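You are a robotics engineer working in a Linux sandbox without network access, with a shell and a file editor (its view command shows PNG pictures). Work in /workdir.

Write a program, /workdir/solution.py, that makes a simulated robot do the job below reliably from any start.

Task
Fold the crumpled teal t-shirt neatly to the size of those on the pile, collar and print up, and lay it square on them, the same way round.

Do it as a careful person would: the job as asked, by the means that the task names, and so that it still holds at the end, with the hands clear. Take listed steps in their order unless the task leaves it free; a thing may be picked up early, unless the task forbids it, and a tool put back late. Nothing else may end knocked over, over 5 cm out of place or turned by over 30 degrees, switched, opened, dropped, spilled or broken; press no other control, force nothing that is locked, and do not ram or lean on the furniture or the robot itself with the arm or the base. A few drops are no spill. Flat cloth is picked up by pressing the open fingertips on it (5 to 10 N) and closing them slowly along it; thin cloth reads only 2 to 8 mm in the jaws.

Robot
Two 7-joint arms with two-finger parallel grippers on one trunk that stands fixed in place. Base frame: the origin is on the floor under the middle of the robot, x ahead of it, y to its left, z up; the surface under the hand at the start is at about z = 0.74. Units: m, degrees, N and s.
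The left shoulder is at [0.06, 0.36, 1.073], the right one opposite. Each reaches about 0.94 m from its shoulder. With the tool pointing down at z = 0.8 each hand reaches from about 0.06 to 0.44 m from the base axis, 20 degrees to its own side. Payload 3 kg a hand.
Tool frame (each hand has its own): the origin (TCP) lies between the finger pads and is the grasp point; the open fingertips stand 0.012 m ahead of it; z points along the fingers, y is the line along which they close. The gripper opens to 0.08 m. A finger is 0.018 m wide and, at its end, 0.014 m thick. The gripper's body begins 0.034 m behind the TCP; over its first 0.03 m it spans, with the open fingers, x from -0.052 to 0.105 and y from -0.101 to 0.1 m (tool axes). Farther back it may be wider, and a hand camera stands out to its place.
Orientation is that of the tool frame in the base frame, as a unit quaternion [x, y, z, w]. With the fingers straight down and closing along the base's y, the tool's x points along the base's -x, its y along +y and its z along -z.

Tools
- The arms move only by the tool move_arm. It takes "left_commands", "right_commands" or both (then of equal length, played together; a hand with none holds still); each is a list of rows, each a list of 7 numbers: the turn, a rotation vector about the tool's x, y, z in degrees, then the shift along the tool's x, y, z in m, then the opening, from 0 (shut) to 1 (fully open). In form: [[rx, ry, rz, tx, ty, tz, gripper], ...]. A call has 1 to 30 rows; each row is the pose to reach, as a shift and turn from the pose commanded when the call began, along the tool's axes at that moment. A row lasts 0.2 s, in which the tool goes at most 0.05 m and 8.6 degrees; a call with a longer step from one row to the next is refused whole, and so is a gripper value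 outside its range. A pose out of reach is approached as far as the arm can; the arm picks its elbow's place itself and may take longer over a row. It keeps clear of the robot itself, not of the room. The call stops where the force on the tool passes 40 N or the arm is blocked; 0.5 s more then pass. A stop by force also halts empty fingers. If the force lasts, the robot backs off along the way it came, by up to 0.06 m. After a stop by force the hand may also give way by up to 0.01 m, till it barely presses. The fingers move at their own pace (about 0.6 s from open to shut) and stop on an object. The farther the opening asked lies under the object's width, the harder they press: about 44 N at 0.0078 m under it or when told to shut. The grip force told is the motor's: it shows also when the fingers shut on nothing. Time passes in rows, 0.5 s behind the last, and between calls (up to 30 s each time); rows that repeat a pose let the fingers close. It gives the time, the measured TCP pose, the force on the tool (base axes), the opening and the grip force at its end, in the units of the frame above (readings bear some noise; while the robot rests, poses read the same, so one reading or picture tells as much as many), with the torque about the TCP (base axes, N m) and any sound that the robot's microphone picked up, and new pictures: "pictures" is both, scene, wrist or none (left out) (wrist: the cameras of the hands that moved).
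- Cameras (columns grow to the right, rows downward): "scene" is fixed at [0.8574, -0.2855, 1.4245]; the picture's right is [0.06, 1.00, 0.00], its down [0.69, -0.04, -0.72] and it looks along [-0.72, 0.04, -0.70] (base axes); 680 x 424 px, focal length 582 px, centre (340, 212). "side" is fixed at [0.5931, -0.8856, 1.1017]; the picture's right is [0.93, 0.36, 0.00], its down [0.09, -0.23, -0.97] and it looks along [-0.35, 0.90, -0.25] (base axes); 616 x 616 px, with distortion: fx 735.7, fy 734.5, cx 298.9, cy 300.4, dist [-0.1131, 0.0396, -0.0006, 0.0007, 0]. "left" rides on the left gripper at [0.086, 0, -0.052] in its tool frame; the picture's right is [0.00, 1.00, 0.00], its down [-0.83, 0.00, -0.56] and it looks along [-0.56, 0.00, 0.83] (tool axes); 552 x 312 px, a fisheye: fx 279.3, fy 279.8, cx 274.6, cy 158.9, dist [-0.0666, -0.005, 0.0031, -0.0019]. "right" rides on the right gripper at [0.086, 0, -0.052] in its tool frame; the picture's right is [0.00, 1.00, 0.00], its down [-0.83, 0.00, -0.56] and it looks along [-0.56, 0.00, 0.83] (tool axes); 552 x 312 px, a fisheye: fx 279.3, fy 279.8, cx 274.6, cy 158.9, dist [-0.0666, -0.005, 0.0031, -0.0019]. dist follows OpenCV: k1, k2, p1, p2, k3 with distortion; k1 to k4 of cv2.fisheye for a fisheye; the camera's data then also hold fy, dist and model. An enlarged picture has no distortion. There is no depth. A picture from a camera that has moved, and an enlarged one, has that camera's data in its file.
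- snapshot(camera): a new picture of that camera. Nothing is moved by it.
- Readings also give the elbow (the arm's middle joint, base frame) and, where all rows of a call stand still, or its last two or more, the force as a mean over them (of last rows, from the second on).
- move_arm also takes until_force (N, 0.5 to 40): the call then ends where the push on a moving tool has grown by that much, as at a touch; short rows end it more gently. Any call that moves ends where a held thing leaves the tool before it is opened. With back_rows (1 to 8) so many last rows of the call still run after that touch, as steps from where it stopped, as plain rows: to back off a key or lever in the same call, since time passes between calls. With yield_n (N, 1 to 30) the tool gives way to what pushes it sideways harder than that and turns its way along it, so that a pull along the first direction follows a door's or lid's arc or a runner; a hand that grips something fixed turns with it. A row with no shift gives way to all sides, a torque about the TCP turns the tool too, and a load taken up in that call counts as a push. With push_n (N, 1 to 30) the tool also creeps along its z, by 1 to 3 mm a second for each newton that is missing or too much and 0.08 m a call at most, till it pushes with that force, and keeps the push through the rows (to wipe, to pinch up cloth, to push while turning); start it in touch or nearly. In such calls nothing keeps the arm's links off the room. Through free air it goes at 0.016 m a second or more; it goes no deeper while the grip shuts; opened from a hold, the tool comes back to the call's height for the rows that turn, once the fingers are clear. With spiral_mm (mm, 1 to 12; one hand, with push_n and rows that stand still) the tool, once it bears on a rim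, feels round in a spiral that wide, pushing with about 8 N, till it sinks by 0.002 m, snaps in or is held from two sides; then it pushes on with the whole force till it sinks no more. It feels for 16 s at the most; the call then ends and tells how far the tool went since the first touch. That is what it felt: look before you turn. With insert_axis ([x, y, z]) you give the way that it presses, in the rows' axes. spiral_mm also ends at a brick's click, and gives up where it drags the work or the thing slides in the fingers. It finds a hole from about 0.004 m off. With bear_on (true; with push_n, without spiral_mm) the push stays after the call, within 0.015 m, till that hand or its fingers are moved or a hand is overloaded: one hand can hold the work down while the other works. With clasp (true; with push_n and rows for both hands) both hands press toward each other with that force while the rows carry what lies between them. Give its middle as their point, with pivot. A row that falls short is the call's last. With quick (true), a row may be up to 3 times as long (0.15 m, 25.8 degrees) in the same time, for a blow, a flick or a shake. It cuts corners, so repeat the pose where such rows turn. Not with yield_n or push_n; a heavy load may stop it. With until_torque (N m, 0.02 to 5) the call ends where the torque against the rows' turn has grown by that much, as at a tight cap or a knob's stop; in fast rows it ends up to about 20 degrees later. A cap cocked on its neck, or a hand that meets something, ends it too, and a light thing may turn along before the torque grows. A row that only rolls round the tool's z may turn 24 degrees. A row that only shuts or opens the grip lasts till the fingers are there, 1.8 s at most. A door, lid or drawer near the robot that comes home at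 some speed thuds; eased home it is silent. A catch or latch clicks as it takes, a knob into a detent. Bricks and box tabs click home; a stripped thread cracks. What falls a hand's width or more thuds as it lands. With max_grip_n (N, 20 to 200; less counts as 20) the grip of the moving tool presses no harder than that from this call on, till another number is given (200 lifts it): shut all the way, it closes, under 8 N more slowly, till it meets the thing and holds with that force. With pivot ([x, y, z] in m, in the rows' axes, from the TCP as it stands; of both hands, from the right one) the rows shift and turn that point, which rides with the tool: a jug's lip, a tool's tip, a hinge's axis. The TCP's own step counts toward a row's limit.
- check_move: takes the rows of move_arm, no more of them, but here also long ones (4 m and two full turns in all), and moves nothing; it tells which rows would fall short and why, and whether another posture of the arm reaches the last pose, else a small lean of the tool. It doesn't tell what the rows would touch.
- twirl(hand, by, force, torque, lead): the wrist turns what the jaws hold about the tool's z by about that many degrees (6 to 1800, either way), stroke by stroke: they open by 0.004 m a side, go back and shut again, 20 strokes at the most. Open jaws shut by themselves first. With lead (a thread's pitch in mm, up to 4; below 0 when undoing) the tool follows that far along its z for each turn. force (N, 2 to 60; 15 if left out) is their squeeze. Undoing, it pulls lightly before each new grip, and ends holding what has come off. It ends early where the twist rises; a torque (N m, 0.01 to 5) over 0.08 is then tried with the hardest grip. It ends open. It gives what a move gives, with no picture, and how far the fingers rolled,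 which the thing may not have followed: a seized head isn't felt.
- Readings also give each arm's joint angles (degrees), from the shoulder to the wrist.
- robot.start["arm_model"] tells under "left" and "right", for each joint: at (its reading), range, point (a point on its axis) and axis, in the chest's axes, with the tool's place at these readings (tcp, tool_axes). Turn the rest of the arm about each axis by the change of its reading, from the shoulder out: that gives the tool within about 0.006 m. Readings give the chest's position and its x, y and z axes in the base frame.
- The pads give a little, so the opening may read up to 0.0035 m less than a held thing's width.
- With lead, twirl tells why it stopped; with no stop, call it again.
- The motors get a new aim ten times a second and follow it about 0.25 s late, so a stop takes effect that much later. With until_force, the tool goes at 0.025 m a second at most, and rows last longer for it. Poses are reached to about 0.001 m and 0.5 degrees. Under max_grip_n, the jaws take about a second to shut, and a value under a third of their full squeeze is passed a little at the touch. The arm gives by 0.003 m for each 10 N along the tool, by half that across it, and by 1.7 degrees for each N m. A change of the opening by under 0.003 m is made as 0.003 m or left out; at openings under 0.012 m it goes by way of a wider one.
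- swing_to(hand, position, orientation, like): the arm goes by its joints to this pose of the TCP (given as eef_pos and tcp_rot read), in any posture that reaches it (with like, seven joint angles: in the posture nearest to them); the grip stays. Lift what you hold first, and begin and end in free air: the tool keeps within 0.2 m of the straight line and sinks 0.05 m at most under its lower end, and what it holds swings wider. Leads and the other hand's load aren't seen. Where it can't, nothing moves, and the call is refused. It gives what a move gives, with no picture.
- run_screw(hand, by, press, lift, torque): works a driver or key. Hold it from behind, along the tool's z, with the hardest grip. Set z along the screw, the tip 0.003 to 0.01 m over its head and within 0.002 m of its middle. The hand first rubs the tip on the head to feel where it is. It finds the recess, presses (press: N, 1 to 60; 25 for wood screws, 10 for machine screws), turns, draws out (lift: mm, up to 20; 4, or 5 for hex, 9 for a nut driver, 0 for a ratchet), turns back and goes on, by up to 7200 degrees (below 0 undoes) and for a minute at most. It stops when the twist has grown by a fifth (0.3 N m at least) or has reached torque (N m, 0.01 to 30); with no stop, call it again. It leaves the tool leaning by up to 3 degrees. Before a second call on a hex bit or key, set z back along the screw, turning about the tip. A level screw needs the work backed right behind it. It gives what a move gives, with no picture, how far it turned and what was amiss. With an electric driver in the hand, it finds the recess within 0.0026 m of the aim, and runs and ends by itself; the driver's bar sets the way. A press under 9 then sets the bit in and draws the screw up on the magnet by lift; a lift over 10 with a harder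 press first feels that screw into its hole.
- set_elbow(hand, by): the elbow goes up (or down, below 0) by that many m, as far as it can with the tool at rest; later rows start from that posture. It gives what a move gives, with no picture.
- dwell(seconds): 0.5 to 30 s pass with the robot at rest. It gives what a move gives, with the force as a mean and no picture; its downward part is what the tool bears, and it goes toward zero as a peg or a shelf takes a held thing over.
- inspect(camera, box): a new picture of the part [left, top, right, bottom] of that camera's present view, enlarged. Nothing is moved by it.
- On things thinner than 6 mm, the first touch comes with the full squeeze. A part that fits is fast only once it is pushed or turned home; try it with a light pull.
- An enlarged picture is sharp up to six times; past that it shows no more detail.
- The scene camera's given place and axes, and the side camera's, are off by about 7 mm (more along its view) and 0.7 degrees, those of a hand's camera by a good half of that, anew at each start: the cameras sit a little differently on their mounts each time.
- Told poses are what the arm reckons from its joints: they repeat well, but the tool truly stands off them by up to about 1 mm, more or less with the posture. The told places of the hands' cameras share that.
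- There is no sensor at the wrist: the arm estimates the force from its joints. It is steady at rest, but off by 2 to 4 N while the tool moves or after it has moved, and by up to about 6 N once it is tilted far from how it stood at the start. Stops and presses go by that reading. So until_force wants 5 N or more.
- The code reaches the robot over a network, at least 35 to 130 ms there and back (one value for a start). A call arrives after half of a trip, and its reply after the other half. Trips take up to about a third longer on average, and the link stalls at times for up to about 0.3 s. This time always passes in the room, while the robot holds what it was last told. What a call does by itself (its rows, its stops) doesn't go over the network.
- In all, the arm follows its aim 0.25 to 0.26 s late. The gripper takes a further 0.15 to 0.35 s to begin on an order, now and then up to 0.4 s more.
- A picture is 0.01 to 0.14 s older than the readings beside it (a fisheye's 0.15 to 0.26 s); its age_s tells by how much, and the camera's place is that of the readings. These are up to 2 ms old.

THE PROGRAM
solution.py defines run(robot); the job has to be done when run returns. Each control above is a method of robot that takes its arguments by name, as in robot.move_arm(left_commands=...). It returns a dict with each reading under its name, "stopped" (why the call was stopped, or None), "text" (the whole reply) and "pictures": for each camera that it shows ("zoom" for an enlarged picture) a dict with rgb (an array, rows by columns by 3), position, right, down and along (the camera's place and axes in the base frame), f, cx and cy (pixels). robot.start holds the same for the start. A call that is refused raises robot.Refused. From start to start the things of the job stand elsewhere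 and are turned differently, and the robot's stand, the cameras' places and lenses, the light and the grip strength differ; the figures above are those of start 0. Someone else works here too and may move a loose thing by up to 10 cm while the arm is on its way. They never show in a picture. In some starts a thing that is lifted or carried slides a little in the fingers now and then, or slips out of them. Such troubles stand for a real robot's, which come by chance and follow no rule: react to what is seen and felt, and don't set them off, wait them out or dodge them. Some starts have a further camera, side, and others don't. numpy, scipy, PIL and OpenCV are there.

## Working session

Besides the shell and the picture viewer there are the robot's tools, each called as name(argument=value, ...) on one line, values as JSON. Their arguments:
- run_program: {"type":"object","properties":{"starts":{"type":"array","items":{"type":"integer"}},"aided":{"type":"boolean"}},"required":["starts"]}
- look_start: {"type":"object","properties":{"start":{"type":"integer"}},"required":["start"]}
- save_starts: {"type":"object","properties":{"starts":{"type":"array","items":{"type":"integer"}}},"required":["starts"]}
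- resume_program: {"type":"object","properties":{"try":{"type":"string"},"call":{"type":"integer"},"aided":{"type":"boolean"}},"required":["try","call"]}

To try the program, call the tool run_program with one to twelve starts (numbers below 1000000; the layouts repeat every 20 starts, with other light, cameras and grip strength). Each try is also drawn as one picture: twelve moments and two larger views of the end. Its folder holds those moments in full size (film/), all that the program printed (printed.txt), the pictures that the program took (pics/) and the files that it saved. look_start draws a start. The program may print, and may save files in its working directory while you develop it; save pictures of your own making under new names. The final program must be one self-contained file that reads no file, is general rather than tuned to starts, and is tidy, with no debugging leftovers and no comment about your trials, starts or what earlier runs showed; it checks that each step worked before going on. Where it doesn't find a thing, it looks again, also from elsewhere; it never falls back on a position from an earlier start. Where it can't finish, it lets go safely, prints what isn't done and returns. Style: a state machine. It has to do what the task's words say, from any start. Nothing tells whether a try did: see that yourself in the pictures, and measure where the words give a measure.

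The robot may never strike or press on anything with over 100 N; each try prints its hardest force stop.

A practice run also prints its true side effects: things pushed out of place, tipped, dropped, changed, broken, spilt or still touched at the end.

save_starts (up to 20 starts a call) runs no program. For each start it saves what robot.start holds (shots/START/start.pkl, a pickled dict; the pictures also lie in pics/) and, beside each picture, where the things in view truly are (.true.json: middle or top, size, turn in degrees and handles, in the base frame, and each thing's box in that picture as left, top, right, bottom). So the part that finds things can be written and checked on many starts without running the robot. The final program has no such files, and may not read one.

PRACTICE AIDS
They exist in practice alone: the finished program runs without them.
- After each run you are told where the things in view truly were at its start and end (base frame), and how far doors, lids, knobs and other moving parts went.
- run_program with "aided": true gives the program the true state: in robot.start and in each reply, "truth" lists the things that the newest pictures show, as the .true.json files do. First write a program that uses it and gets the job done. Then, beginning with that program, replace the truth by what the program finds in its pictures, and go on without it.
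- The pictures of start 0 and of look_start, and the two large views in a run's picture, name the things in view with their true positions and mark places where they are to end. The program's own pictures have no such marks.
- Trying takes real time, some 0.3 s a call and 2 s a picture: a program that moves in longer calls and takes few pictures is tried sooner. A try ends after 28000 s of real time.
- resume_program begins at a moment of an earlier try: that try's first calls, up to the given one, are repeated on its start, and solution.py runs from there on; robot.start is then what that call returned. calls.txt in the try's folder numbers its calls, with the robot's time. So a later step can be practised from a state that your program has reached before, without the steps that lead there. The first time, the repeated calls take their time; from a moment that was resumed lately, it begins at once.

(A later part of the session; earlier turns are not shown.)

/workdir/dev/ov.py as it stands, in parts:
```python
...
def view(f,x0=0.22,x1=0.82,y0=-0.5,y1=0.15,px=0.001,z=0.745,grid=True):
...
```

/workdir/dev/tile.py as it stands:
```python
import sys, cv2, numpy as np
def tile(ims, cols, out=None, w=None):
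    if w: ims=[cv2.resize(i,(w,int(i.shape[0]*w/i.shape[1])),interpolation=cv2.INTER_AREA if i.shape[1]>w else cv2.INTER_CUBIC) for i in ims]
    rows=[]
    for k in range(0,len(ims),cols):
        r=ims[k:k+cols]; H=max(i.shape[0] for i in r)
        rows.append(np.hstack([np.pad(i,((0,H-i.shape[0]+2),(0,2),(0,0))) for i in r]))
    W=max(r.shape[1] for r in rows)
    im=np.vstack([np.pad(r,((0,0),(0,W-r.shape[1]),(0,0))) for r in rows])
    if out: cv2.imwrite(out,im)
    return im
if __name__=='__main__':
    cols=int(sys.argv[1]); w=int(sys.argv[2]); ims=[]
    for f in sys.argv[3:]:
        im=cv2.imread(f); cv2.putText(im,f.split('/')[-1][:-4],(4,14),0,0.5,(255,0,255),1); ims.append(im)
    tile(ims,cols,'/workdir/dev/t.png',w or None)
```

run_program(starts=[0,1,2,3,4,5,6,7,8,9,10,11], aided=true)

```text
start 0: the program crashed; ended at 12 s after 7 calls; force stops 0; side effects: none; picture: runs/020_start0/film.png
truly, at the start (base frame, m): teal t-shirt middle [0.447, -0.359, 0.772], its own corners (two of the hem, then the upper outer ends) [[0.526, -0.354, 0.741], [0.454, -0.363, 0.741], [0.398, -0.261, 0.741], [0.502, -0.436, 0.741]], the middle of its top edge [0.363, -0.337, 0.745], 20% lying open; washing tub middle [0.595, -0.02, 0.775], turned 17.0 degrees
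truly, at the end (base frame, m): teal t-shirt middle [0.447, -0.359, 0.772], its own corners (two of the hem, then the upper outer ends) [[0.526, -0.354, 0.741], [0.454, -0.363, 0.741], [0.398, -0.261, 0.741], [0.502, -0.436, 0.741]], the middle of its top edge [0.363, -0.337, 0.745], 20% lying open
Traceback (most recent call last):
  File "solution.py", line 178, in run
    R.swing("right", *cam_pose(x, y, z, yaw))
    ~~~~~~~^^^^^^^^^^^^^^^^^^^^^^^^^^^^^^^^^^
  File "solution.py", line 111, in swing
    r = self.call("swing_to", hand=h, position=list(map(float, p)), orientation=rot.as_quat().tolist(), like=list(map(float, like)))
  File "solution.py", line 49, in call
    r = getattr(self.robot, name)(**kw)
Refused: it found no way there; nothing moved

start 1: the program crashed; ended at 12 s after 7 calls; force stops 0; side effects: none; picture: runs/020_start1/film.png
truly, at the start (base frame, m): teal t-shirt middle [0.447, -0.359, 0.772], its own corners (two of the hem, then the upper outer ends) [[0.526, -0.354, 0.741], [0.454, -0.363, 0.741], [0.398, -0.261, 0.741], [0.502, -0.436, 0.741]], the middle of its top edge [0.363, -0.337, 0.745], 20% lying open; washing tub middle [0.61, -0.013, 0.775], turned -6.0 degrees; folded t-shirt middle [0.416, -0.768, 0.777], turned -86.0 degrees; folded t-shirt middle [0.428, -0.761, 0.756], turned -88.0 degrees; pile board middle [0.421, -0.763, 0.743], turned -87.0 degrees
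truly, at the end (base frame, m): teal t-shirt middle [0.447, -0.359, 0.772], its own corners (two of the hem, then the upper outer ends) [[0.526, -0.354, 0.741], [0.454, -0.363, 0.741], [0.398, -0.261, 0.741], [0.502, -0.436, 0.741]], the middle of its top edge [0.363, -0.337, 0.745], 20% lying open
Traceback (most recent call last):
  File "solution.py", line 178, in run
    R.swing("right", *cam_pose(x, y, z, yaw))
    ~~~~~~~^^^^^^^^^^^^^^^^^^^^^^^^^^^^^^^^^^
  File "solution.py", line 111, in swing
    r = self.call("swing_to", hand=h, position=list(map(float, p)), orientation=rot.as_quat().tolist(), like=list(map(float, like)))
  File "solution.py", line 49, in call
    r = getattr(self.robot, name)(**kw)
Refused: it found no way there; nothing moved

start 2: the program crashed; ended at 12 s after 7 calls; force stops 0; side effects: none; picture: runs/020_start2/film.png
truly, at the start (base frame, m): teal t-shirt middle [0.447, -0.259, 0.772], its own corners (two of the hem, then the upper outer ends) [[0.526, -0.254, 0.741], [0.454, -0.263, 0.741], [0.398, -0.161, 0.741], [0.502, -0.336, 0.741]], the middle of its top edge [0.363, -0.237, 0.745], 20% lying open; folded t-shirt middle [0.463, -0.678, 0.777], turned -91.0 degrees; folded t-shirt middle [0.473, -0.676, 0.756], turned -93.0 degrees; pile board middle [0.468, -0.673, 0.743], turned -92.0 degrees; washing tub middle [0.636, 0.079, 0.775], turned -14.0 degrees
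truly, at the end (base frame, m): teal t-shirt middle [0.447, -0.259, 0.772], its own corners (two of the hem, then the upper outer ends) [[0.526, -0.254, 0.741], [0.454, -0.263, 0.741], [0.398, -0.161, 0.741], [0.502, -0.336, 0.741]], the middle of its top edge [0.363, -0.237, 0.745], 20% lying open
Traceback (most recent call last):
  File "solution.py", line 178, in run
    R.swing("right", *cam_pose(x, y, z, yaw))
    ~~~~~~~^^^^^^^^^^^^^^^^^^^^^^^^^^^^^^^^^^
  File "solution.py", line 111, in swing
    r = self.call("swing_to", hand=h, position=list(map(float, p)), orientation=rot.as_quat().tolist(), like=list(map(float, like)))
  File "solution.py", line 49, in call
    r = getattr(self.robot, name)(**kw)
Refused: it found no way there; nothing moved

start 3: the program crashed; ended at 12 s after 7 calls; force stops 0; side effects: none; picture: runs/020_start3/film.png
truly, at the start (base frame, m): teal t-shirt middle [0.497, -0.359, 0.772], its own corners (two of the hem, then the upper outer ends) [[0.576, -0.354, 0.741], [0.504, -0.363, 0.741], [0.448, -0.261, 0.741], [0.552, -0.436, 0.741]], the middle of its top edge [0.413, -0.337, 0.745], 20% lying open; folded t-shirt middle [0.472, -0.759, 0.777], turned -114.0 degrees; folded t-shirt middle [0.481, -0.754, 0.756], turned -116.0 degrees; pile board middle [0.478, -0.757, 0.743], turned -115.0 degrees; washing tub middle [0.667, -0.022, 0.775], turned 6.0 degrees
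truly, at the end (base frame, m): teal t-shirt middle [0.497, -0.359, 0.772], its own corners (two of the hem, then the upper outer ends) [[0.576, -0.354, 0.741], [0.504, -0.363, 0.741], [0.448, -0.261, 0.741], [0.552, -0.436, 0.741]], the middle of its top edge [0.413, -0.337, 0.745], 20% lying open
Traceback (most recent call last):
  File "solution.py", line 178, in run
    R.swing("right", *cam_pose(x, y, z, yaw))
    ~~~~~~~^^^^^^^^^^^^^^^^^^^^^^^^^^^^^^^^^^
  File "solution.py", line 111, in swing
    r = self.call("swing_to", hand=h, position=list(map(float, p)), orientation=rot.as_quat().tolist(), like=list(map(float, like)))
  File "solution.py", line 49, in call
    r = getattr(self.robot, name)(**kw)
Refused: it found no way there; nothing moved

start 4: the program crashed; ended at 12 s after 7 calls; force stops 0; side effects: none; picture: runs/020_start4/film.png
truly, at the start (base frame, m): teal t-shirt middle [0.447, -0.359, 0.772], its own corners (two of the hem, then the upper outer ends) [[0.526, -0.354, 0.741], [0.454, -0.363, 0.741], [0.398, -0.261, 0.741], [0.502, -0.436, 0.741]], the middle of its top edge [0.363, -0.337, 0.745], 20% lying open; washing tub middle [0.626, -0.029, 0.775], turned 18.0 degrees; folded t-shirt middle [0.473, -0.751, 0.777], turned -96.0 degrees
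truly, at the end (base frame, m): teal t-shirt middle [0.447, -0.359, 0.772], its own corners (two of the hem, then the upper outer ends) [[0.526, -0.354, 0.741], [0.454, -0.363, 0.741], [0.398, -0.261, 0.741], [0.502, -0.436, 0.741]], the middle of its top edge [0.363, -0.337, 0.745], 20% lying open
Traceback (most recent call last):
  File "solution.py", line 178, in run
    R.swing("right", *cam_pose(x, y, z, yaw))
    ~~~~~~~^^^^^^^^^^^^^^^^^^^^^^^^^^^^^^^^^^
  File "solution.py", line 111, in swing
    r = self.call("swing_to", hand=h, position=list(map(float, p)), orientation=rot.as_quat().tolist(), like=list(map(float, like)))
  File "solution.py", line 49, in call
    r = getattr(self.robot, name)(**kw)
Refused: it found no way there; nothing moved

start 5: the program crashed; ended at 11 s after 7 calls; force stops 0; side effects: none; picture: runs/020_start5/film.png
truly, at the start (base frame, m): teal t-shirt middle [0.497, -0.409, 0.772], its own corners (two of the hem, then the upper outer ends) [[0.576, -0.404, 0.741], [0.504, -0.413, 0.741], [0.448, -0.311, 0.741], [0.552, -0.486, 0.741]], the middle of its top edge [0.413, -0.387, 0.745], 20% lying open; folded t-shirt middle [0.554, -0.811, 0.777], turned -90.0 degrees; folded t-shirt middle [0.564, -0.808, 0.756], turned -92.0 degrees
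truly, at the end (base frame, m): teal t-shirt middle [0.497, -0.409, 0.772], its own corners (two of the hem, then the upper outer ends) [[0.576, -0.404, 0.741], [0.504, -0.413, 0.741], [0.448, -0.311, 0.741], [0.552, -0.486, 0.741]], the middle of its top edge [0.413, -0.387, 0.745], 20% lying open
Traceback (most recent call last):
  File "solution.py", line 178, in run
    R.swing("right", *cam_pose(x, y, z, yaw))
    ~~~~~~~^^^^^^^^^^^^^^^^^^^^^^^^^^^^^^^^^^
  File "solution.py", line 111, in swing
    r = self.call("swing_to", hand=h, position=list(map(float, p)), orientation=rot.as_quat().tolist(), like=list(map(float, like)))
  File "solution.py", line 49, in call
    r = getattr(self.robot, name)(**kw)
Refused: it found no way there; nothing moved

start 6: the program crashed; ended at 12 s after 7 calls; force stops 0; side effects: none; picture: runs/020_start6/film.png
truly, at the start (base frame, m): teal t-shirt middle [0.547, -0.409, 0.772], its own corners (two of the hem, then the upper outer ends) [[0.626, -0.404, 0.741], [0.554, -0.413, 0.741], [0.498, -0.311, 0.741], [0.602, -0.486, 0.741]], the middle of its top edge [0.463, -0.387, 0.745], 20% lying open; washing tub middle [0.744, -0.051, 0.775], turned -9.0 degrees
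truly, at the end (base frame, m): teal t-shirt middle [0.547, -0.409, 0.772], its own corners (two of the hem, then the upper outer ends) [[0.626, -0.404, 0.741], [0.554, -0.413, 0.741], [0.498, -0.311, 0.741], [0.602, -0.486, 0.741]], the middle of its top edge [0.463, -0.387, 0.745], 20% lying open
Traceback (most recent call last):
  File "solution.py", line 178, in run
    R.swing("right", *cam_pose(x, y, z, yaw))
    ~~~~~~~^^^^^^^^^^^^^^^^^^^^^^^^^^^^^^^^^^
  File "solution.py", line 111, in swing
    r = self.call("swing_to", hand=h, position=list(map(float, p)), orientation=rot.as_quat().tolist(), like=list(map(float, like)))
  File "solution.py", line 49, in call
    r = getattr(self.robot, name)(**kw)
Refused: it found no way there; nothing moved

start 7: the program crashed; ended at 12 s after 7 calls; force stops 0; side effects: none; picture: runs/020_start7/film.png
truly, at the start (base frame, m): teal t-shirt middle [0.497, -0.309, 0.772], its own corners (two of the hem, then the upper outer ends) [[0.576, -0.304, 0.741], [0.504, -0.313, 0.741], [0.448, -0.211, 0.741], [0.552, -0.386, 0.741]], the middle of its top edge [0.413, -0.287, 0.745], 20% lying open; folded t-shirt middle [0.518, -0.696, 0.777], turned -80.0 degrees; folded t-shirt middle [0.529, -0.685, 0.756], turned -83.0 degrees; pile board middle [0.523, -0.691, 0.743], turned -82.0 degrees; washing tub middle [0.652, 0.052, 0.775], turned -9.0 degrees
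truly, at the end (base frame, m): teal t-shirt middle [0.497, -0.309, 0.772], its own corners (two of the hem, then the upper outer ends) [[0.576, -0.304, 0.741], [0.504, -0.313, 0.741], [0.448, -0.211, 0.741], [0.552, -0.386, 0.741]], the middle of its top edge [0.413, -0.287, 0.745], 20% lying open
Traceback (most recent call last):
  File "solution.py", line 178, in run
    R.swing("right", *cam_pose(x, y, z, yaw))
    ~~~~~~~^^^^^^^^^^^^^^^^^^^^^^^^^^^^^^^^^^
  File "solution.py", line 111, in swing
    r = self.call("swing_to", hand=h, position=list(map(float, p)), orientation=rot.as_quat().tolist(), like=list(map(float, like)))
  File "solution.py", line 49, in call
    r = getattr(self.robot, name)(**kw)
Refused: it found no way there; nothing moved

start 8: the program crashed; ended at 11 s after 7 calls; force stops 0; side effects: none; picture: runs/020_start8/film.png
truly, at the start (base frame, m): teal t-shirt middle [0.453, -0.291, 0.772], its own corners (two of the hem, then the upper outer ends) [[0.374, -0.295, 0.741], [0.446, -0.286, 0.741], [0.503, -0.389, 0.741], [0.398, -0.214, 0.741]], the middle of its top edge [0.537, -0.313, 0.745], 20% lying open; folded t-shirt middle [0.477, -0.704, 0.777], turned -58.0 degrees; folded t-shirt middle [0.483, -0.699, 0.756], turned -61.0 degrees; pile board middle [0.479, -0.698, 0.743], turned -60.0 degrees; washing tub middle [0.613, 0.027, 0.775], turned -6.0 degrees
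truly, at the end (base frame, m): teal t-shirt middle [0.453, -0.291, 0.772], its own corners (two of the hem, then the upper outer ends) [[0.374, -0.295, 0.741], [0.446, -0.286, 0.741], [0.503, -0.389, 0.741], [0.398, -0.214, 0.741]], the middle of its top edge [0.537, -0.313, 0.745], 20% lying open
Traceback (most recent call last):
  File "solution.py", line 178, in run
    R.swing("right", *cam_pose(x, y, z, yaw))
    ~~~~~~~^^^^^^^^^^^^^^^^^^^^^^^^^^^^^^^^^^
  File "solution.py", line 111, in swing
    r = self.call("swing_to", hand=h, position=list(map(float, p)), orientation=rot.as_quat().tolist(), like=list(map(float, like)))
  File "solution.py", line 49, in call
    r = getattr(self.robot, name)(**kw)
Refused: it found no way there; nothing moved

start 9: the program crashed; ended at 12 s after 7 calls; force stops 0; side effects: none; picture: runs/020_start9/film.png
truly, at the start (base frame, m): teal t-shirt middle [0.447, -0.309, 0.772], its own corners (two of the hem, then the upper outer ends) [[0.526, -0.304, 0.741], [0.454, -0.313, 0.741], [0.398, -0.211, 0.741], [0.502, -0.386, 0.741]], the middle of its top edge [0.363, -0.287, 0.745], 20% lying open; washing tub middle [0.616, 0.018, 0.775], turned 17.0 degrees; folded t-shirt middle [0.502, -0.736, 0.777], turned -67.0 degrees; folded t-shirt middle [0.509, -0.729, 0.756], turned -69.0 degrees; pile board middle [0.505, -0.73, 0.743], turned -68.0 degrees
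truly, at the end (base frame, m): teal t-shirt middle [0.447, -0.309, 0.772], its own corners (two of the hem, then the upper outer ends) [[0.526, -0.304, 0.741], [0.454, -0.313, 0.741], [0.398, -0.211, 0.741], [0.502, -0.386, 0.741]], the middle of its top edge [0.363, -0.287, 0.745], 20% lying open
Traceback (most recent call last):
  File "solution.py", line 178, in run
    R.swing("right", *cam_pose(x, y, z, yaw))
    ~~~~~~~^^^^^^^^^^^^^^^^^^^^^^^^^^^^^^^^^^
  File "solution.py", line 111, in swing
    r = self.call("swing_to", hand=h, position=list(map(float, p)), orientation=rot.as_quat().tolist(), like=list(map(float, like)))
  File "solution.py", line 49, in call
    r = getattr(self.robot, name)(**kw)
Refused: it found no way there; nothing moved

start 10: the program crashed; ended at 12 s after 7 calls; force stops 0; side effects: none; picture: runs/020_start10/film.png
truly, at the start (base frame, m): teal t-shirt middle [0.447, -0.359, 0.772], its own corners (two of the hem, then the upper outer ends) [[0.526, -0.354, 0.741], [0.454, -0.363, 0.741], [0.398, -0.261, 0.741], [0.502, -0.436, 0.741]], the middle of its top edge [0.363, -0.337, 0.745], 20% lying open; washing tub middle [0.579, 0.005, 0.775], turned 4.0 degrees; folded t-shirt middle [0.466, -0.768, 0.777], turned -75.0 degrees; folded t-shirt middle [0.475, -0.755, 0.756], turned -78.0 degrees; pile board middle [0.47, -0.762, 0.743], turned -76.0 degrees
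truly, at the end (base frame, m): teal t-shirt middle [0.447, -0.359, 0.772], its own corners (two of the hem, then the upper outer ends) [[0.526, -0.354, 0.741], [0.454, -0.363, 0.741], [0.398, -0.261, 0.741], [0.502, -0.436, 0.741]], the middle of its top edge [0.363, -0.337, 0.745], 20% lying open
Traceback (most recent call last):
  File "solution.py", line 178, in run
    R.swing("right", *cam_pose(x, y, z, yaw))
    ~~~~~~~^^^^^^^^^^^^^^^^^^^^^^^^^^^^^^^^^^
  File "solution.py", line 111, in swing
    r = self.call("swing_to", hand=h, position=list(map(float, p)), orientation=rot.as_quat().tolist(), like=list(map(float, like)))
  File "solution.py", line 49, in call
    r = getattr(self.robot, name)(**kw)
Refused: it found no way there; nothing moved

start 11: the program crashed; ended at 13 s after 7 calls; force stops 0; side effects: none; picture: runs/020_start11/film.png
truly, at the start (base frame, m): teal t-shirt middle [0.447, -0.309, 0.772], its own corners (two of the hem, then the upper outer ends) [[0.526, -0.305, 0.741], [0.454, -0.314, 0.741], [0.398, -0.211, 0.741], [0.502, -0.386, 0.741]], the middle of its top edge [0.363, -0.287, 0.745], 20% lying open; washing tub middle [0.674, 0.038, 0.775], turned 4.0 degrees; folded t-shirt middle [0.501, -0.735, 0.777], turned -88.0 degrees; folded t-shirt middle [0.511, -0.73, 0.756], turned -90.0 degrees; pile board middle [0.506, -0.731, 0.743], turned -89.0 degrees
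truly, at the end (base frame, m): teal t-shirt middle [0.447, -0.309, 0.772], its own corners (two of the hem, then the upper outer ends) [[0.526, -0.305, 0.741], [0.454, -0.314, 0.741], [0.398, -0.211, 0.741], [0.502, -0.386, 0.741]], the middle of its top edge [0.363, -0.287, 0.745], 20% lying open
Traceback (most recent call last):
  File "solution.py", line 178, in run
    R.swing("right", *cam_pose(x, y, z, yaw))
    ~~~~~~~^^^^^^^^^^^^^^^^^^^^^^^^^^^^^^^^^^
  File "solution.py", line 111, in swing
    r = self.call("swing_to", hand=h, position=list(map(float, p)), orientation=rot.as_quat().tolist(), like=list(map(float, like)))
  File "solution.py", line 49, in call
    r = getattr(self.robot, name)(**kw)
Refused: it found no way there; nothing moved
```

run_program(starts=[12,13,14,15,16,17,18,19], aided=true)

```text
start 12: the program crashed; ended at 12 s after 7 calls; force stops 0; side effects: none; picture: runs/021_start12/film.png
truly, at the start (base frame, m): teal t-shirt middle [0.503, -0.391, 0.772], its own corners (two of the hem, then the upper outer ends) [[0.424, -0.395, 0.741], [0.496, -0.386, 0.741], [0.553, -0.489, 0.741], [0.448, -0.314, 0.741]], the middle of its top edge [0.587, -0.413, 0.745], 20% lying open; washing tub middle [0.651, -0.058, 0.775], turned -6.0 degrees
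truly, at the end (base frame, m): teal t-shirt middle [0.503, -0.391, 0.772], its own corners (two of the hem, then the upper outer ends) [[0.424, -0.395, 0.741], [0.496, -0.386, 0.741], [0.553, -0.489, 0.741], [0.448, -0.314, 0.741]], the middle of its top edge [0.587, -0.413, 0.745], 20% lying open
Traceback (most recent call last):
  File "solution.py", line 178, in run
    R.swing("right", *cam_pose(x, y, z, yaw))
    ~~~~~~~^^^^^^^^^^^^^^^^^^^^^^^^^^^^^^^^^^
  File "solution.py", line 111, in swing
    r = self.call("swing_to", hand=h, position=list(map(float, p)), orientation=rot.as_quat().tolist(), like=list(map(float, like)))
  File "solution.py", line 49, in call
    r = getattr(self.robot, name)(**kw)
Refused: it found no way there; nothing moved

start 13: the program crashed; ended at 12 s after 7 calls; force stops 0; side effects: none; picture: runs/021_start13/film.png
truly, at the start (base frame, m): teal t-shirt middle [0.453, -0.391, 0.772], its own corners (two of the hem, then the upper outer ends) [[0.374, -0.395, 0.741], [0.446, -0.386, 0.741], [0.503, -0.489, 0.741], [0.398, -0.314, 0.741]], the middle of its top edge [0.537, -0.413, 0.745], 20% lying open; washing tub middle [0.668, -0.054, 0.775], turned 8.0 degrees
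truly, at the end (base frame, m): teal t-shirt middle [0.453, -0.391, 0.772], its own corners (two of the hem, then the upper outer ends) [[0.374, -0.395, 0.741], [0.446, -0.386, 0.741], [0.503, -0.489, 0.741], [0.398, -0.314, 0.741]], the middle of its top edge [0.537, -0.413, 0.745], 20% lying open
Traceback (most recent call last):
  File "solution.py", line 178, in run
    R.swing("right", *cam_pose(x, y, z, yaw))
    ~~~~~~~^^^^^^^^^^^^^^^^^^^^^^^^^^^^^^^^^^
  File "solution.py", line 111, in swing
    r = self.call("swing_to", hand=h, position=list(map(float, p)), orientation=rot.as_quat().tolist(), like=list(map(float, like)))
  File "solution.py", line 49, in call
    r = getattr(self.robot, name)(**kw)
Refused: it found no way there; nothing moved

start 14: the program crashed; ended at 12 s after 7 calls; force stops 0; side effects: none; picture: runs/021_start14/film.png
truly, at the start (base frame, m): teal t-shirt middle [0.453, -0.391, 0.772], its own corners (two of the hem, then the upper outer ends) [[0.374, -0.395, 0.741], [0.446, -0.386, 0.741], [0.503, -0.489, 0.741], [0.398, -0.314, 0.741]], the middle of its top edge [0.537, -0.413, 0.745], 20% lying open; washing tub middle [0.622, -0.07, 0.775], turned -12.0 degrees
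truly, at the end (base frame, m): teal t-shirt middle [0.453, -0.391, 0.772], its own corners (two of the hem, then the upper outer ends) [[0.374, -0.395, 0.741], [0.446, -0.386, 0.741], [0.503, -0.489, 0.741], [0.398, -0.314, 0.741]], the middle of its top edge [0.537, -0.413, 0.745], 20% lying open
Traceback (most recent call last):
  File "solution.py", line 178, in run
    R.swing("right", *cam_pose(x, y, z, yaw))
    ~~~~~~~^^^^^^^^^^^^^^^^^^^^^^^^^^^^^^^^^^
  File "solution.py", line 111, in swing
    r = self.call("swing_to", hand=h, position=list(map(float, p)), orientation=rot.as_quat().tolist(), like=list(map(float, like)))
  File "solution.py", line 49, in call
    r = getattr(self.robot, name)(**kw)
Refused: it found no way there; nothing moved

start 15: the program crashed; ended at 12 s after 7 calls; force stops 0; side effects: none; picture: runs/021_start15/film.png
truly, at the start (base frame, m): teal t-shirt middle [0.447, -0.309, 0.772], its own corners (two of the hem, then the upper outer ends) [[0.526, -0.304, 0.741], [0.454, -0.313, 0.741], [0.398, -0.211, 0.741], [0.502, -0.386, 0.741]], the middle of its top edge [0.363, -0.287, 0.745], 20% lying open; washing tub middle [0.606, 0.033, 0.775], turned -4.0 degrees; folded t-shirt middle [0.461, -0.7, 0.777], turned -111.0 degrees; folded t-shirt middle [0.47, -0.697, 0.756], turned -114.0 degrees; pile board middle [0.467, -0.698, 0.743], turned -112.0 degrees
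truly, at the end (base frame, m): teal t-shirt middle [0.447, -0.309, 0.772], its own corners (two of the hem, then the upper outer ends) [[0.526, -0.304, 0.741], [0.454, -0.313, 0.741], [0.398, -0.211, 0.741], [0.502, -0.386, 0.741]], the middle of its top edge [0.363, -0.287, 0.745], 20% lying open
Traceback (most recent call last):
  File "solution.py", line 178, in run
    R.swing("right", *cam_pose(x, y, z, yaw))
    ~~~~~~~^^^^^^^^^^^^^^^^^^^^^^^^^^^^^^^^^^
  File "solution.py", line 111, in swing
    r = self.call("swing_to", hand=h, position=list(map(float, p)), orientation=rot.as_quat().tolist(), like=list(map(float, like)))
  File "solution.py", line 49, in call
    r = getattr(self.robot, name)(**kw)
Refused: it found no way there; nothing moved

start 16: the program crashed; ended at 12 s after 7 calls; force stops 0; side effects: none; picture: runs/021_start16/film.png
truly, at the start (base frame, m): teal t-shirt middle [0.453, -0.291, 0.772], its own corners (two of the hem, then the upper outer ends) [[0.374, -0.295, 0.741], [0.446, -0.286, 0.741], [0.503, -0.389, 0.741], [0.398, -0.214, 0.741]], the middle of its top edge [0.537, -0.313, 0.745], 20% lying open; folded t-shirt middle [0.465, -0.71, 0.777], turned -86.0 degrees; folded t-shirt middle [0.477, -0.703, 0.756], turned -89.0 degrees; washing tub middle [0.591, 0.04, 0.775], turned 10.0 degrees; pile board middle [0.47, -0.705, 0.743], turned -87.0 degrees
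truly, at the end (base frame, m): teal t-shirt middle [0.453, -0.291, 0.772], its own corners (two of the hem, then the upper outer ends) [[0.374, -0.295, 0.741], [0.446, -0.286, 0.741], [0.503, -0.389, 0.741], [0.398, -0.214, 0.741]], the middle of its top edge [0.537, -0.313, 0.745], 20% lying open
Traceback (most recent call last):
  File "solution.py", line 178, in run
    R.swing("right", *cam_pose(x, y, z, yaw))
    ~~~~~~~^^^^^^^^^^^^^^^^^^^^^^^^^^^^^^^^^^
  File "solution.py", line 111, in swing
    r = self.call("swing_to", hand=h, position=list(map(float, p)), orientation=rot.as_quat().tolist(), like=list(map(float, like)))
  File "solution.py", line 49, in call
    r = getattr(self.robot, name)(**kw)
Refused: it found no way there; nothing moved

start 17: the program crashed; ended at 12 s after 7 calls; force stops 0; side effects: none; picture: runs/021_start17/film.png
truly, at the start (base frame, m): teal t-shirt middle [0.447, -0.359, 0.772], its own corners (two of the hem, then the upper outer ends) [[0.526, -0.354, 0.741], [0.454, -0.363, 0.741], [0.398, -0.261, 0.741], [0.502, -0.436, 0.741]], the middle of its top edge [0.363, -0.337, 0.745], 20% lying open; washing tub middle [0.65, -0.012, 0.775], turned 6.0 degrees; folded t-shirt middle [0.458, -0.773, 0.777], turned -83.0 degrees; folded t-shirt middle [0.47, -0.764, 0.756], turned -85.0 degrees; pile board middle [0.463, -0.768, 0.743], turned -84.0 degrees
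truly, at the end (base frame, m): teal t-shirt middle [0.447, -0.359, 0.772], its own corners (two of the hem, then the upper outer ends) [[0.526, -0.354, 0.741], [0.454, -0.363, 0.741], [0.398, -0.261, 0.741], [0.502, -0.436, 0.741]], the middle of its top edge [0.363, -0.337, 0.745], 20% lying open
Traceback (most recent call last):
  File "solution.py", line 178, in run
    R.swing("right", *cam_pose(x, y, z, yaw))
    ~~~~~~~^^^^^^^^^^^^^^^^^^^^^^^^^^^^^^^^^^
  File "solution.py", line 111, in swing
    r = self.call("swing_to", hand=h, position=list(map(float, p)), orientation=rot.as_quat().tolist(), like=list(map(float, like)))
  File "solution.py", line 49, in call
    r = getattr(self.robot, name)(**kw)
Refused: it found no way there; nothing moved

start 18: the program crashed; ended at 12 s after 7 calls; force stops 0; side effects: none; picture: runs/021_start18/film.png
truly, at the start (base frame, m): teal t-shirt middle [0.453, -0.341, 0.772], its own corners (two of the hem, then the upper outer ends) [[0.374, -0.345, 0.741], [0.446, -0.336, 0.741], [0.503, -0.439, 0.741], [0.398, -0.264, 0.741]], the middle of its top edge [0.537, -0.363, 0.745], 20% lying open; washing tub middle [0.634, -0.004, 0.775], turned 10.0 degrees; folded t-shirt middle [0.461, -0.748, 0.777], turned -93.0 degrees; folded t-shirt middle [0.471, -0.748, 0.756], turned -95.0 degrees; pile board middle [0.466, -0.744, 0.743], turned -94.0 degrees
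truly, at the end (base frame, m): teal t-shirt middle [0.453, -0.341, 0.772], its own corners (two of the hem, then the upper outer ends) [[0.374, -0.345, 0.741], [0.446, -0.336, 0.741], [0.503, -0.439, 0.741], [0.398, -0.264, 0.741]], the middle of its top edge [0.537, -0.363, 0.745], 20% lying open
Traceback (most recent call last):
  File "solution.py", line 178, in run
    R.swing("right", *cam_pose(x, y, z, yaw))
    ~~~~~~~^^^^^^^^^^^^^^^^^^^^^^^^^^^^^^^^^^
  File "solution.py", line 111, in swing
    r = self.call("swing_to", hand=h, position=list(map(float, p)), orientation=rot.as_quat().tolist(), like=list(map(float, like)))
  File "solution.py", line 49, in call
    r = getattr(self.robot, name)(**kw)
Refused: it found no way there; nothing moved

start 19: the program crashed; ended at 11 s after 7 calls; force stops 0; side effects: none; picture: runs/021_start19/film.png
truly, at the start (base frame, m): teal t-shirt middle [0.503, -0.441, 0.772], its own corners (two of the hem, then the upper outer ends) [[0.424, -0.445, 0.741], [0.496, -0.436, 0.741], [0.553, -0.539, 0.741], [0.448, -0.364, 0.741]], the middle of its top edge [0.587, -0.463, 0.745], 20% lying open; washing tub middle [0.672, -0.119, 0.775], turned 9.0 degrees
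truly, at the end (base frame, m): teal t-shirt middle [0.503, -0.441, 0.772], its own corners (two of the hem, then the upper outer ends) [[0.424, -0.445, 0.741], [0.496, -0.436, 0.741], [0.553, -0.539, 0.741], [0.448, -0.364, 0.741]], the middle of its top edge [0.587, -0.463, 0.745], 20% lying open
Traceback (most recent call last):
  File "solution.py", line 178, in run
    R.swing("right", *cam_pose(x, y, z, yaw))
    ~~~~~~~^^^^^^^^^^^^^^^^^^^^^^^^^^^^^^^^^^
  File "solution.py", line 111, in swing
    r = self.call("swing_to", hand=h, position=list(map(float, p)), orientation=rot.as_quat().tolist(), like=list(map(float, like)))
  File "solution.py", line 49, in call
    r = getattr(self.robot, name)(**kw)
Refused: it found no way there; nothing moved
```

```bash
cd /workdir; ls runs; ls runs/020_start3/pics; cat runs/020_start3/log.txt; cat runs/020_start3/pics/*zoom.json | head -c 700
```

```text
002_start1
003_start0
004_start0
004_start19
004_start3
004_start8
005_start0
006_start0
007_start0
008_start0
009_start0
010_start0
011_start0
012_start0
013_start0
014_start0
015_start0
016_start0
017_start0
018_start0
019_start0
020_start0
020_start1
020_start10
020_start11
020_start2
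020_start3
020_start4
020_start5
020_start6
020_start7
020_start8
020_start9
021_start12
021_start13
021_start14
021_start15
021_start16
021_start17
021_start18
021_start19
000_left.json
000_left.png
000_right.json
000_right.png
000_scene.json
000_scene.png
000_side.json
000_side.png
004_right.json
004_right.png
005_zoom.json
005_zoom.png
007_zoom.json
007_zoom.png
[1] swing_to 2s t=2.5  l:[0.32, 0.42, 1.12] F[1, 0, 2] w80.0
   joints [-12.4, -55.6, -0.4, 156.7, -0.4, 78.9, -12.6]
[2] swing_to 3s t=6.4  r:[0.602, -0.4, 1.293] F[-1, -2, 3] w80.0
   joints [-3.3, 32.0, 0.1, 36.1, -2.6, 139.8, -4.7]
[3] snapshot 2s t=6.4 
     [[0.576, -0.354, 0.741], [0.504, -0.363, 0.741], [0.448, -0.261, 0.741], [0.552, -0.436, 0.741]] [0.413, -0.337, 0.745] 0.2 0.851
[4] inspect 1s t=6.4 
     [[0.576, -0.354, 0.741], [0.504, -0.363, 0.741], [0.448, -0.261, 0.741], [0.552, -0.436, 0.741]] [0.413, -0.337, 0.745] 0.2 0.851
[5] swing_to 3s t=11.3  r:[0.498, -0.4, 1.294] F[2, 0, -1] w80.0
   joints [11.4, -37.9, -12.7, 130.0, -8.6, 59.1, -178.0]
[6] inspect 1s t=11.3 
     [[0.576, -0.354, 0.741], [0.504, -0.363, 0.741], [0.448, -0.261, 0.741], [0.552, -0.436, 0.741]] [0.413, -0.337, 0.745] 0.2 0.851
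{"position": [0.5509, -0.3998, 1.3808], "right": [0.0018, 1.0, -0.0022], "down": [0.9942, -0.0015, 0.1078], "along": [0.1078, -0.0025, -0.9942], "f": 289.3, "cx": 272.3, "cy": 284.4, "age_s": 0.246}{"position": [0.5509, -0.4004, 1.3814], "right": [-0.0023, -1.0, -0.0031], "down": [-0.9943, 0.0019, 0.1063], "along": [-0.1063, 0.0033, -0.9943], "f": 289.3, "cx": 272.3, "cy": 284.4, "age_s": 0.238}
```

```bash
cd /workdir; python3 - <<'E'
import glob,cv2,sys
sys.path.insert(0,'dev')
from tile import tile
ims=[]
for s in range(20):
    d=glob.glob(f'runs/02[01]_start{s}')[0]
    im=cv2.imread(sorted(glob.glob(d+'/pics/*zoom.png'))[1]); 
    if s==0: print(im.shape)
    cv2.putText(im,str(s),(5,25),0,0.9,(255,0,255),2); ims.append(im)
tile(ims,5,'dev/t.png',380)
E
```

```text
(552, 552, 3)
```

View /workdir/dev/t.png

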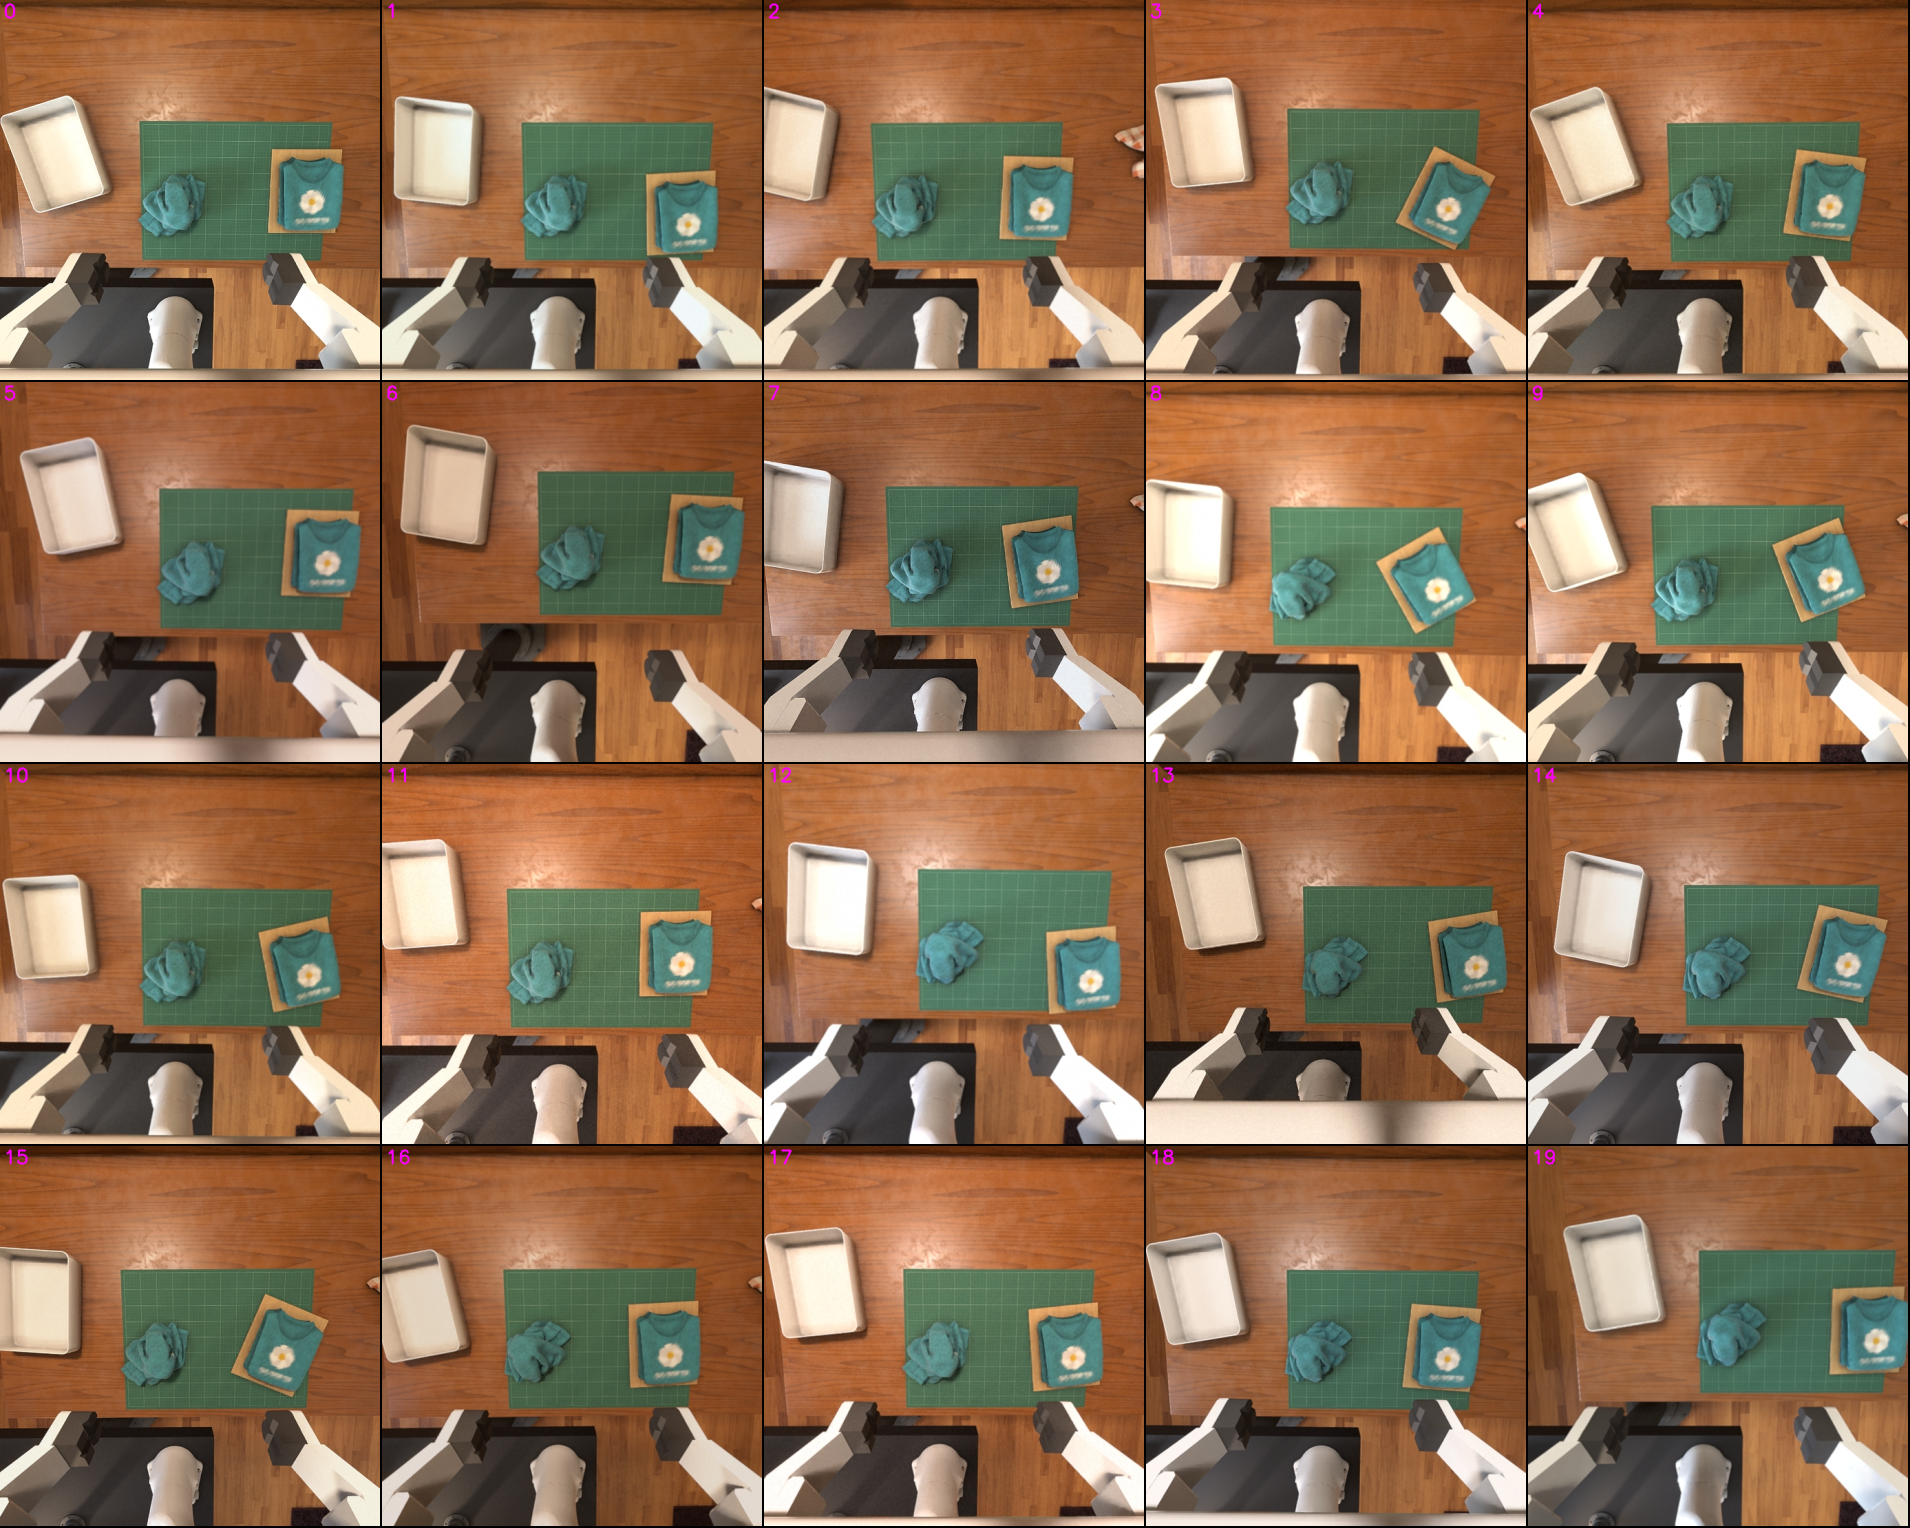

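```bash
cd /workdir; cat > dev/io.py <<'E'
import json, glob, numpy as np, cv2
def load(f):
    p={k:(np.array(v) if isinstance(v,list) else v) for k,v in json.load(open(f[:-4]+'.json')).items()}
    p['rgb']=cv2.imread(f)[:,:,::-1].copy(); return p
def survey(s): return [load(f) for f in sorted(glob.glob(glob.glob(f'/workdir/runs/02[01]_start{s}')[0]+'/pics/*zoom.png'))]
E
mv dev/io.py dev/pio.py; python3 - <<'E'
import pickle,sys,numpy as np,cv2
sys.path.insert(0,'dev')
from pio import *
from scipy.spatial.transform import Rotation as Rot
TABLE=0.74
exec(open('dev/vis0.py').read())
np.set_printoptions(precision=3,suppress=True)
for s in range(20):
    st=pickle.load(open(f'shots/{s}/start.pkl','rb')); p=st['pictures']['right']
    r=Rot.from_quat(st['right_tcp_rot']).inv()
    pic=survey(s)[1]
    f=cv2.GaussianBlur(pic['rgb'],(0,0),1).astype(float)+1
    R,G,B=f[...,0],f[...,1],f[...,2]
    gr=(G>1.15*R)&(G>25)
    h=((B-R)/np.maximum(G-R,1))[gr]
    lo=h[h<0.55]; hi=h[h>0.55]
    print(s,r.apply(np.array(p['position'])-st['right_eef_pos']),r.apply(p['along']),r.apply(p['right']),p['rgb'].shape[:2],round(p['f']),p.get('model'),'mat',np.percentile(lo,[50,98]),'teal',np.percentile(hi,[5,50]), np.round(st['chest position'],3), np.round(st['left_eef_pos'],2), np.round(st['right_eef_pos'],2))
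E
```

```text
0 [ 0.086 -0.    -0.053] [-0.563  0.001  0.827] [ 0.  1. -0.] (312, 552) 279 fisheye mat [0.235 0.364] teal [0.685 0.889] [-0.     0.     1.073] [ 0.48 -0.06  1.03] [ 0.43 -0.45  1.08]
1 [ 0.087  0.001 -0.053] [-0.563  0.002  0.827] [ 0.002  1.    -0.001] (312, 552) 279 fisheye mat [0.171 0.364] teal [0.667 0.87 ] [-0.    -0.     1.073] [ 0.48 -0.09  1.11] [ 0.48 -0.51  1.1 ]
2 [ 0.087  0.001 -0.053] [-0.562  0.003  0.827] [ 0.     1.    -0.003] (312, 552) 279 fisheye mat [0.147 0.333] teal [0.647 0.872] [-0.     0.     1.073] [ 0.41 -0.04  1.08] [ 0.39 -0.5   1.07]
3 [ 0.085 -0.    -0.053] [-0.561  0.001  0.828] [-0.001  1.    -0.001] (312, 552) 279 fisheye mat [0.    0.375] teal [0.615 0.83 ] [0.    0.    1.073] [ 0.41 -0.04  1.08] [ 0.42 -0.52  1.03]
4 [ 0.087  0.    -0.053] [-0.562 -0.001  0.827] [-0.001  1.     0.   ] (312, 552) 279 fisheye mat [0.031 0.348] teal [0.629 0.786] [-0.    -0.     1.073] [ 0.41 -0.06  1.09] [ 0.34 -0.46  1.08]
5 [ 0.087  0.001 -0.053] [-0.562  0.     0.827] [-0.     1.    -0.001] (312, 552) 279 fisheye mat [0.172 0.308] teal [0.75  0.947] [-0.    -0.     1.073] [ 0.41 -0.05  1.1 ] [ 0.43 -0.48  1.04]
6 [ 0.087  0.001 -0.053] [-0.563 -0.003  0.827] [-0.002  1.     0.002] (312, 552) 279 fisheye mat [-0.042  0.3  ] teal [0.643 0.795] [0.    0.    1.073] [ 0.55 -0.    1.11] [ 0.37 -0.39  1.06]
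7 [ 0.087 -0.001 -0.053] [-0.563  0.001  0.827] [ 0.001  1.    -0.001] (312, 552) 279 fisheye mat [0.333 0.444] teal [0.762 1.   ] [-0.    -0.     1.073] [ 0.48 -0.09  1.1 ] [ 0.43 -0.52  1.06]
8 [ 0.085  0.    -0.053] [-0.562  0.001  0.827] [ 0.     1.    -0.001] (312, 552) 279 fisheye mat [0.186 0.308] teal [0.667 0.867] [ 0.    -0.     1.073] [ 0.49 -0.01  1.09] [ 0.41 -0.56  1.02]
9 [ 0.086 -0.001 -0.053] [-0.563  0.001  0.826] [0.002 1.    0.   ] (312, 552) 279 fisheye mat [0.222 0.351] teal [0.659 0.898] [0.    0.    1.073] [ 0.48 -0.05  1.01] [ 0.4  -0.49  1.02]
10 [ 0.087 -0.001 -0.053] [-0.562  0.     0.827] [ 0.  1. -0.] (312, 552) 279 fisheye mat [0.    0.444] teal [0.595 0.783] [0.    0.    1.073] [ 0.62 -0.04  1.08] [ 0.44 -0.48  1.06]
11 [ 0.087 -0.    -0.053] [-0.562  0.001  0.827] [-0.001  1.    -0.002] (312, 552) 279 fisheye mat [-0.071  0.348] teal [0.615 0.787] [ 0.    -0.     1.073] [ 0.59 -0.04  1.01] [ 0.35 -0.44  1.03]
12 [ 0.087  0.    -0.053] [-0.562 -0.001  0.827] [-0.001  1.     0.001] (312, 552) 279 fisheye mat [0.385 0.463] teal [0.812 1.032] [ 0.    -0.     1.073] [ 0.48 -0.03  1.04] [ 0.37 -0.47  1.07]
13 [ 0.087  0.    -0.053] [-0.563  0.001  0.826] [-0.001  1.    -0.001] (312, 552) 279 fisheye mat [0.111 0.25 ] teal [0.688 0.842] [-0.     0.     1.073] [ 0.53 -0.01  1.1 ] [ 0.41 -0.42  1.08]
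14 [ 0.085 -0.001 -0.053] [-0.562 -0.003  0.827] [-0.003  1.     0.002] (312, 552) 279 fisheye mat [0.355 0.441] teal [0.818 1.019] [-0.    -0.     1.073] [ 0.52 -0.01  1.03] [ 0.29 -0.44  1.11]
15 [ 0.086  0.    -0.053] [-0.564 -0.002  0.825] [-0.001  1.     0.001] (312, 552) 279 fisheye mat [0.    0.292] teal [0.656 0.8  ] [0.    0.    1.073] [ 0.48 -0.08  1.05] [ 0.35 -0.49  1.07]
16 [ 0.086  0.001 -0.053] [-0.562  0.001  0.827] [ 0.001  1.    -0.001] (312, 552) 279 fisheye mat [-0.036  0.3  ] teal [0.63  0.773] [ 0.    -0.     1.073] [ 0.41 -0.04  1.11] [ 0.43 -0.46  1.07]
17 [ 0.087  0.    -0.053] [-0.563 -0.002  0.827] [-0.001  1.     0.001] (312, 552) 279 fisheye mat [0.059 0.208] teal [0.697 0.864] [-0.    -0.     1.073] [ 0.48 -0.02  1.06] [ 0.44 -0.51  1.1 ]
18 [ 0.087 -0.001 -0.053] [-0.563 -0.001  0.826] [-0.001  1.     0.001] (312, 552) 279 fisheye mat [0.378 0.444] teal [0.808 1.02 ] [-0.     0.     1.073] [ 0.48 -0.05  1.02] [ 0.35 -0.5   1.04]
19 [ 0.086 -0.    -0.053] [-0.561 -0.001  0.828] [-0.001  1.     0.001] (312, 552) 279 fisheye mat [0.405 0.513] teal [0.808 1.021] [-0.    -0.     1.073] [ 0.41 -0.03  1.1 ] [ 0.42 -0.52  1.07]
```

```bash
cd /workdir; python3 - <<'E'
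import sys,numpy as np,cv2
sys.path.insert(0,'dev')
import ov, glob
from tile import tile
a=ov.view('runs/010_start0/pics/118_zoom.png',0.27,0.80,-0.44,0.10,0.0007,0.743)
f=sorted(glob.glob('runs/020_start0/pics/*zoom.png'))[1]
b=ov.view(f,0.32,0.66,-0.95,-0.61,0.0006,0.788)
c=ov.view(sorted(glob.glob('runs/019_start0/pics/*zoom.png'))[-1],0.32,0.66,-0.95,-0.61,0.0006,0.812)
tile([a,b,c],3,'dev/t.png')
E
grep -h "\[\[" runs/010_start0/log.txt | tail -1
```

```text
     [[0.329, -0.341, 0.75], [0.336, -0.022, 0.742], [0.63, 0.044, 0.741], [0.645, -0.372, 0.741]] [0.744, -0.17, 0.743] 0.92 0.762
```

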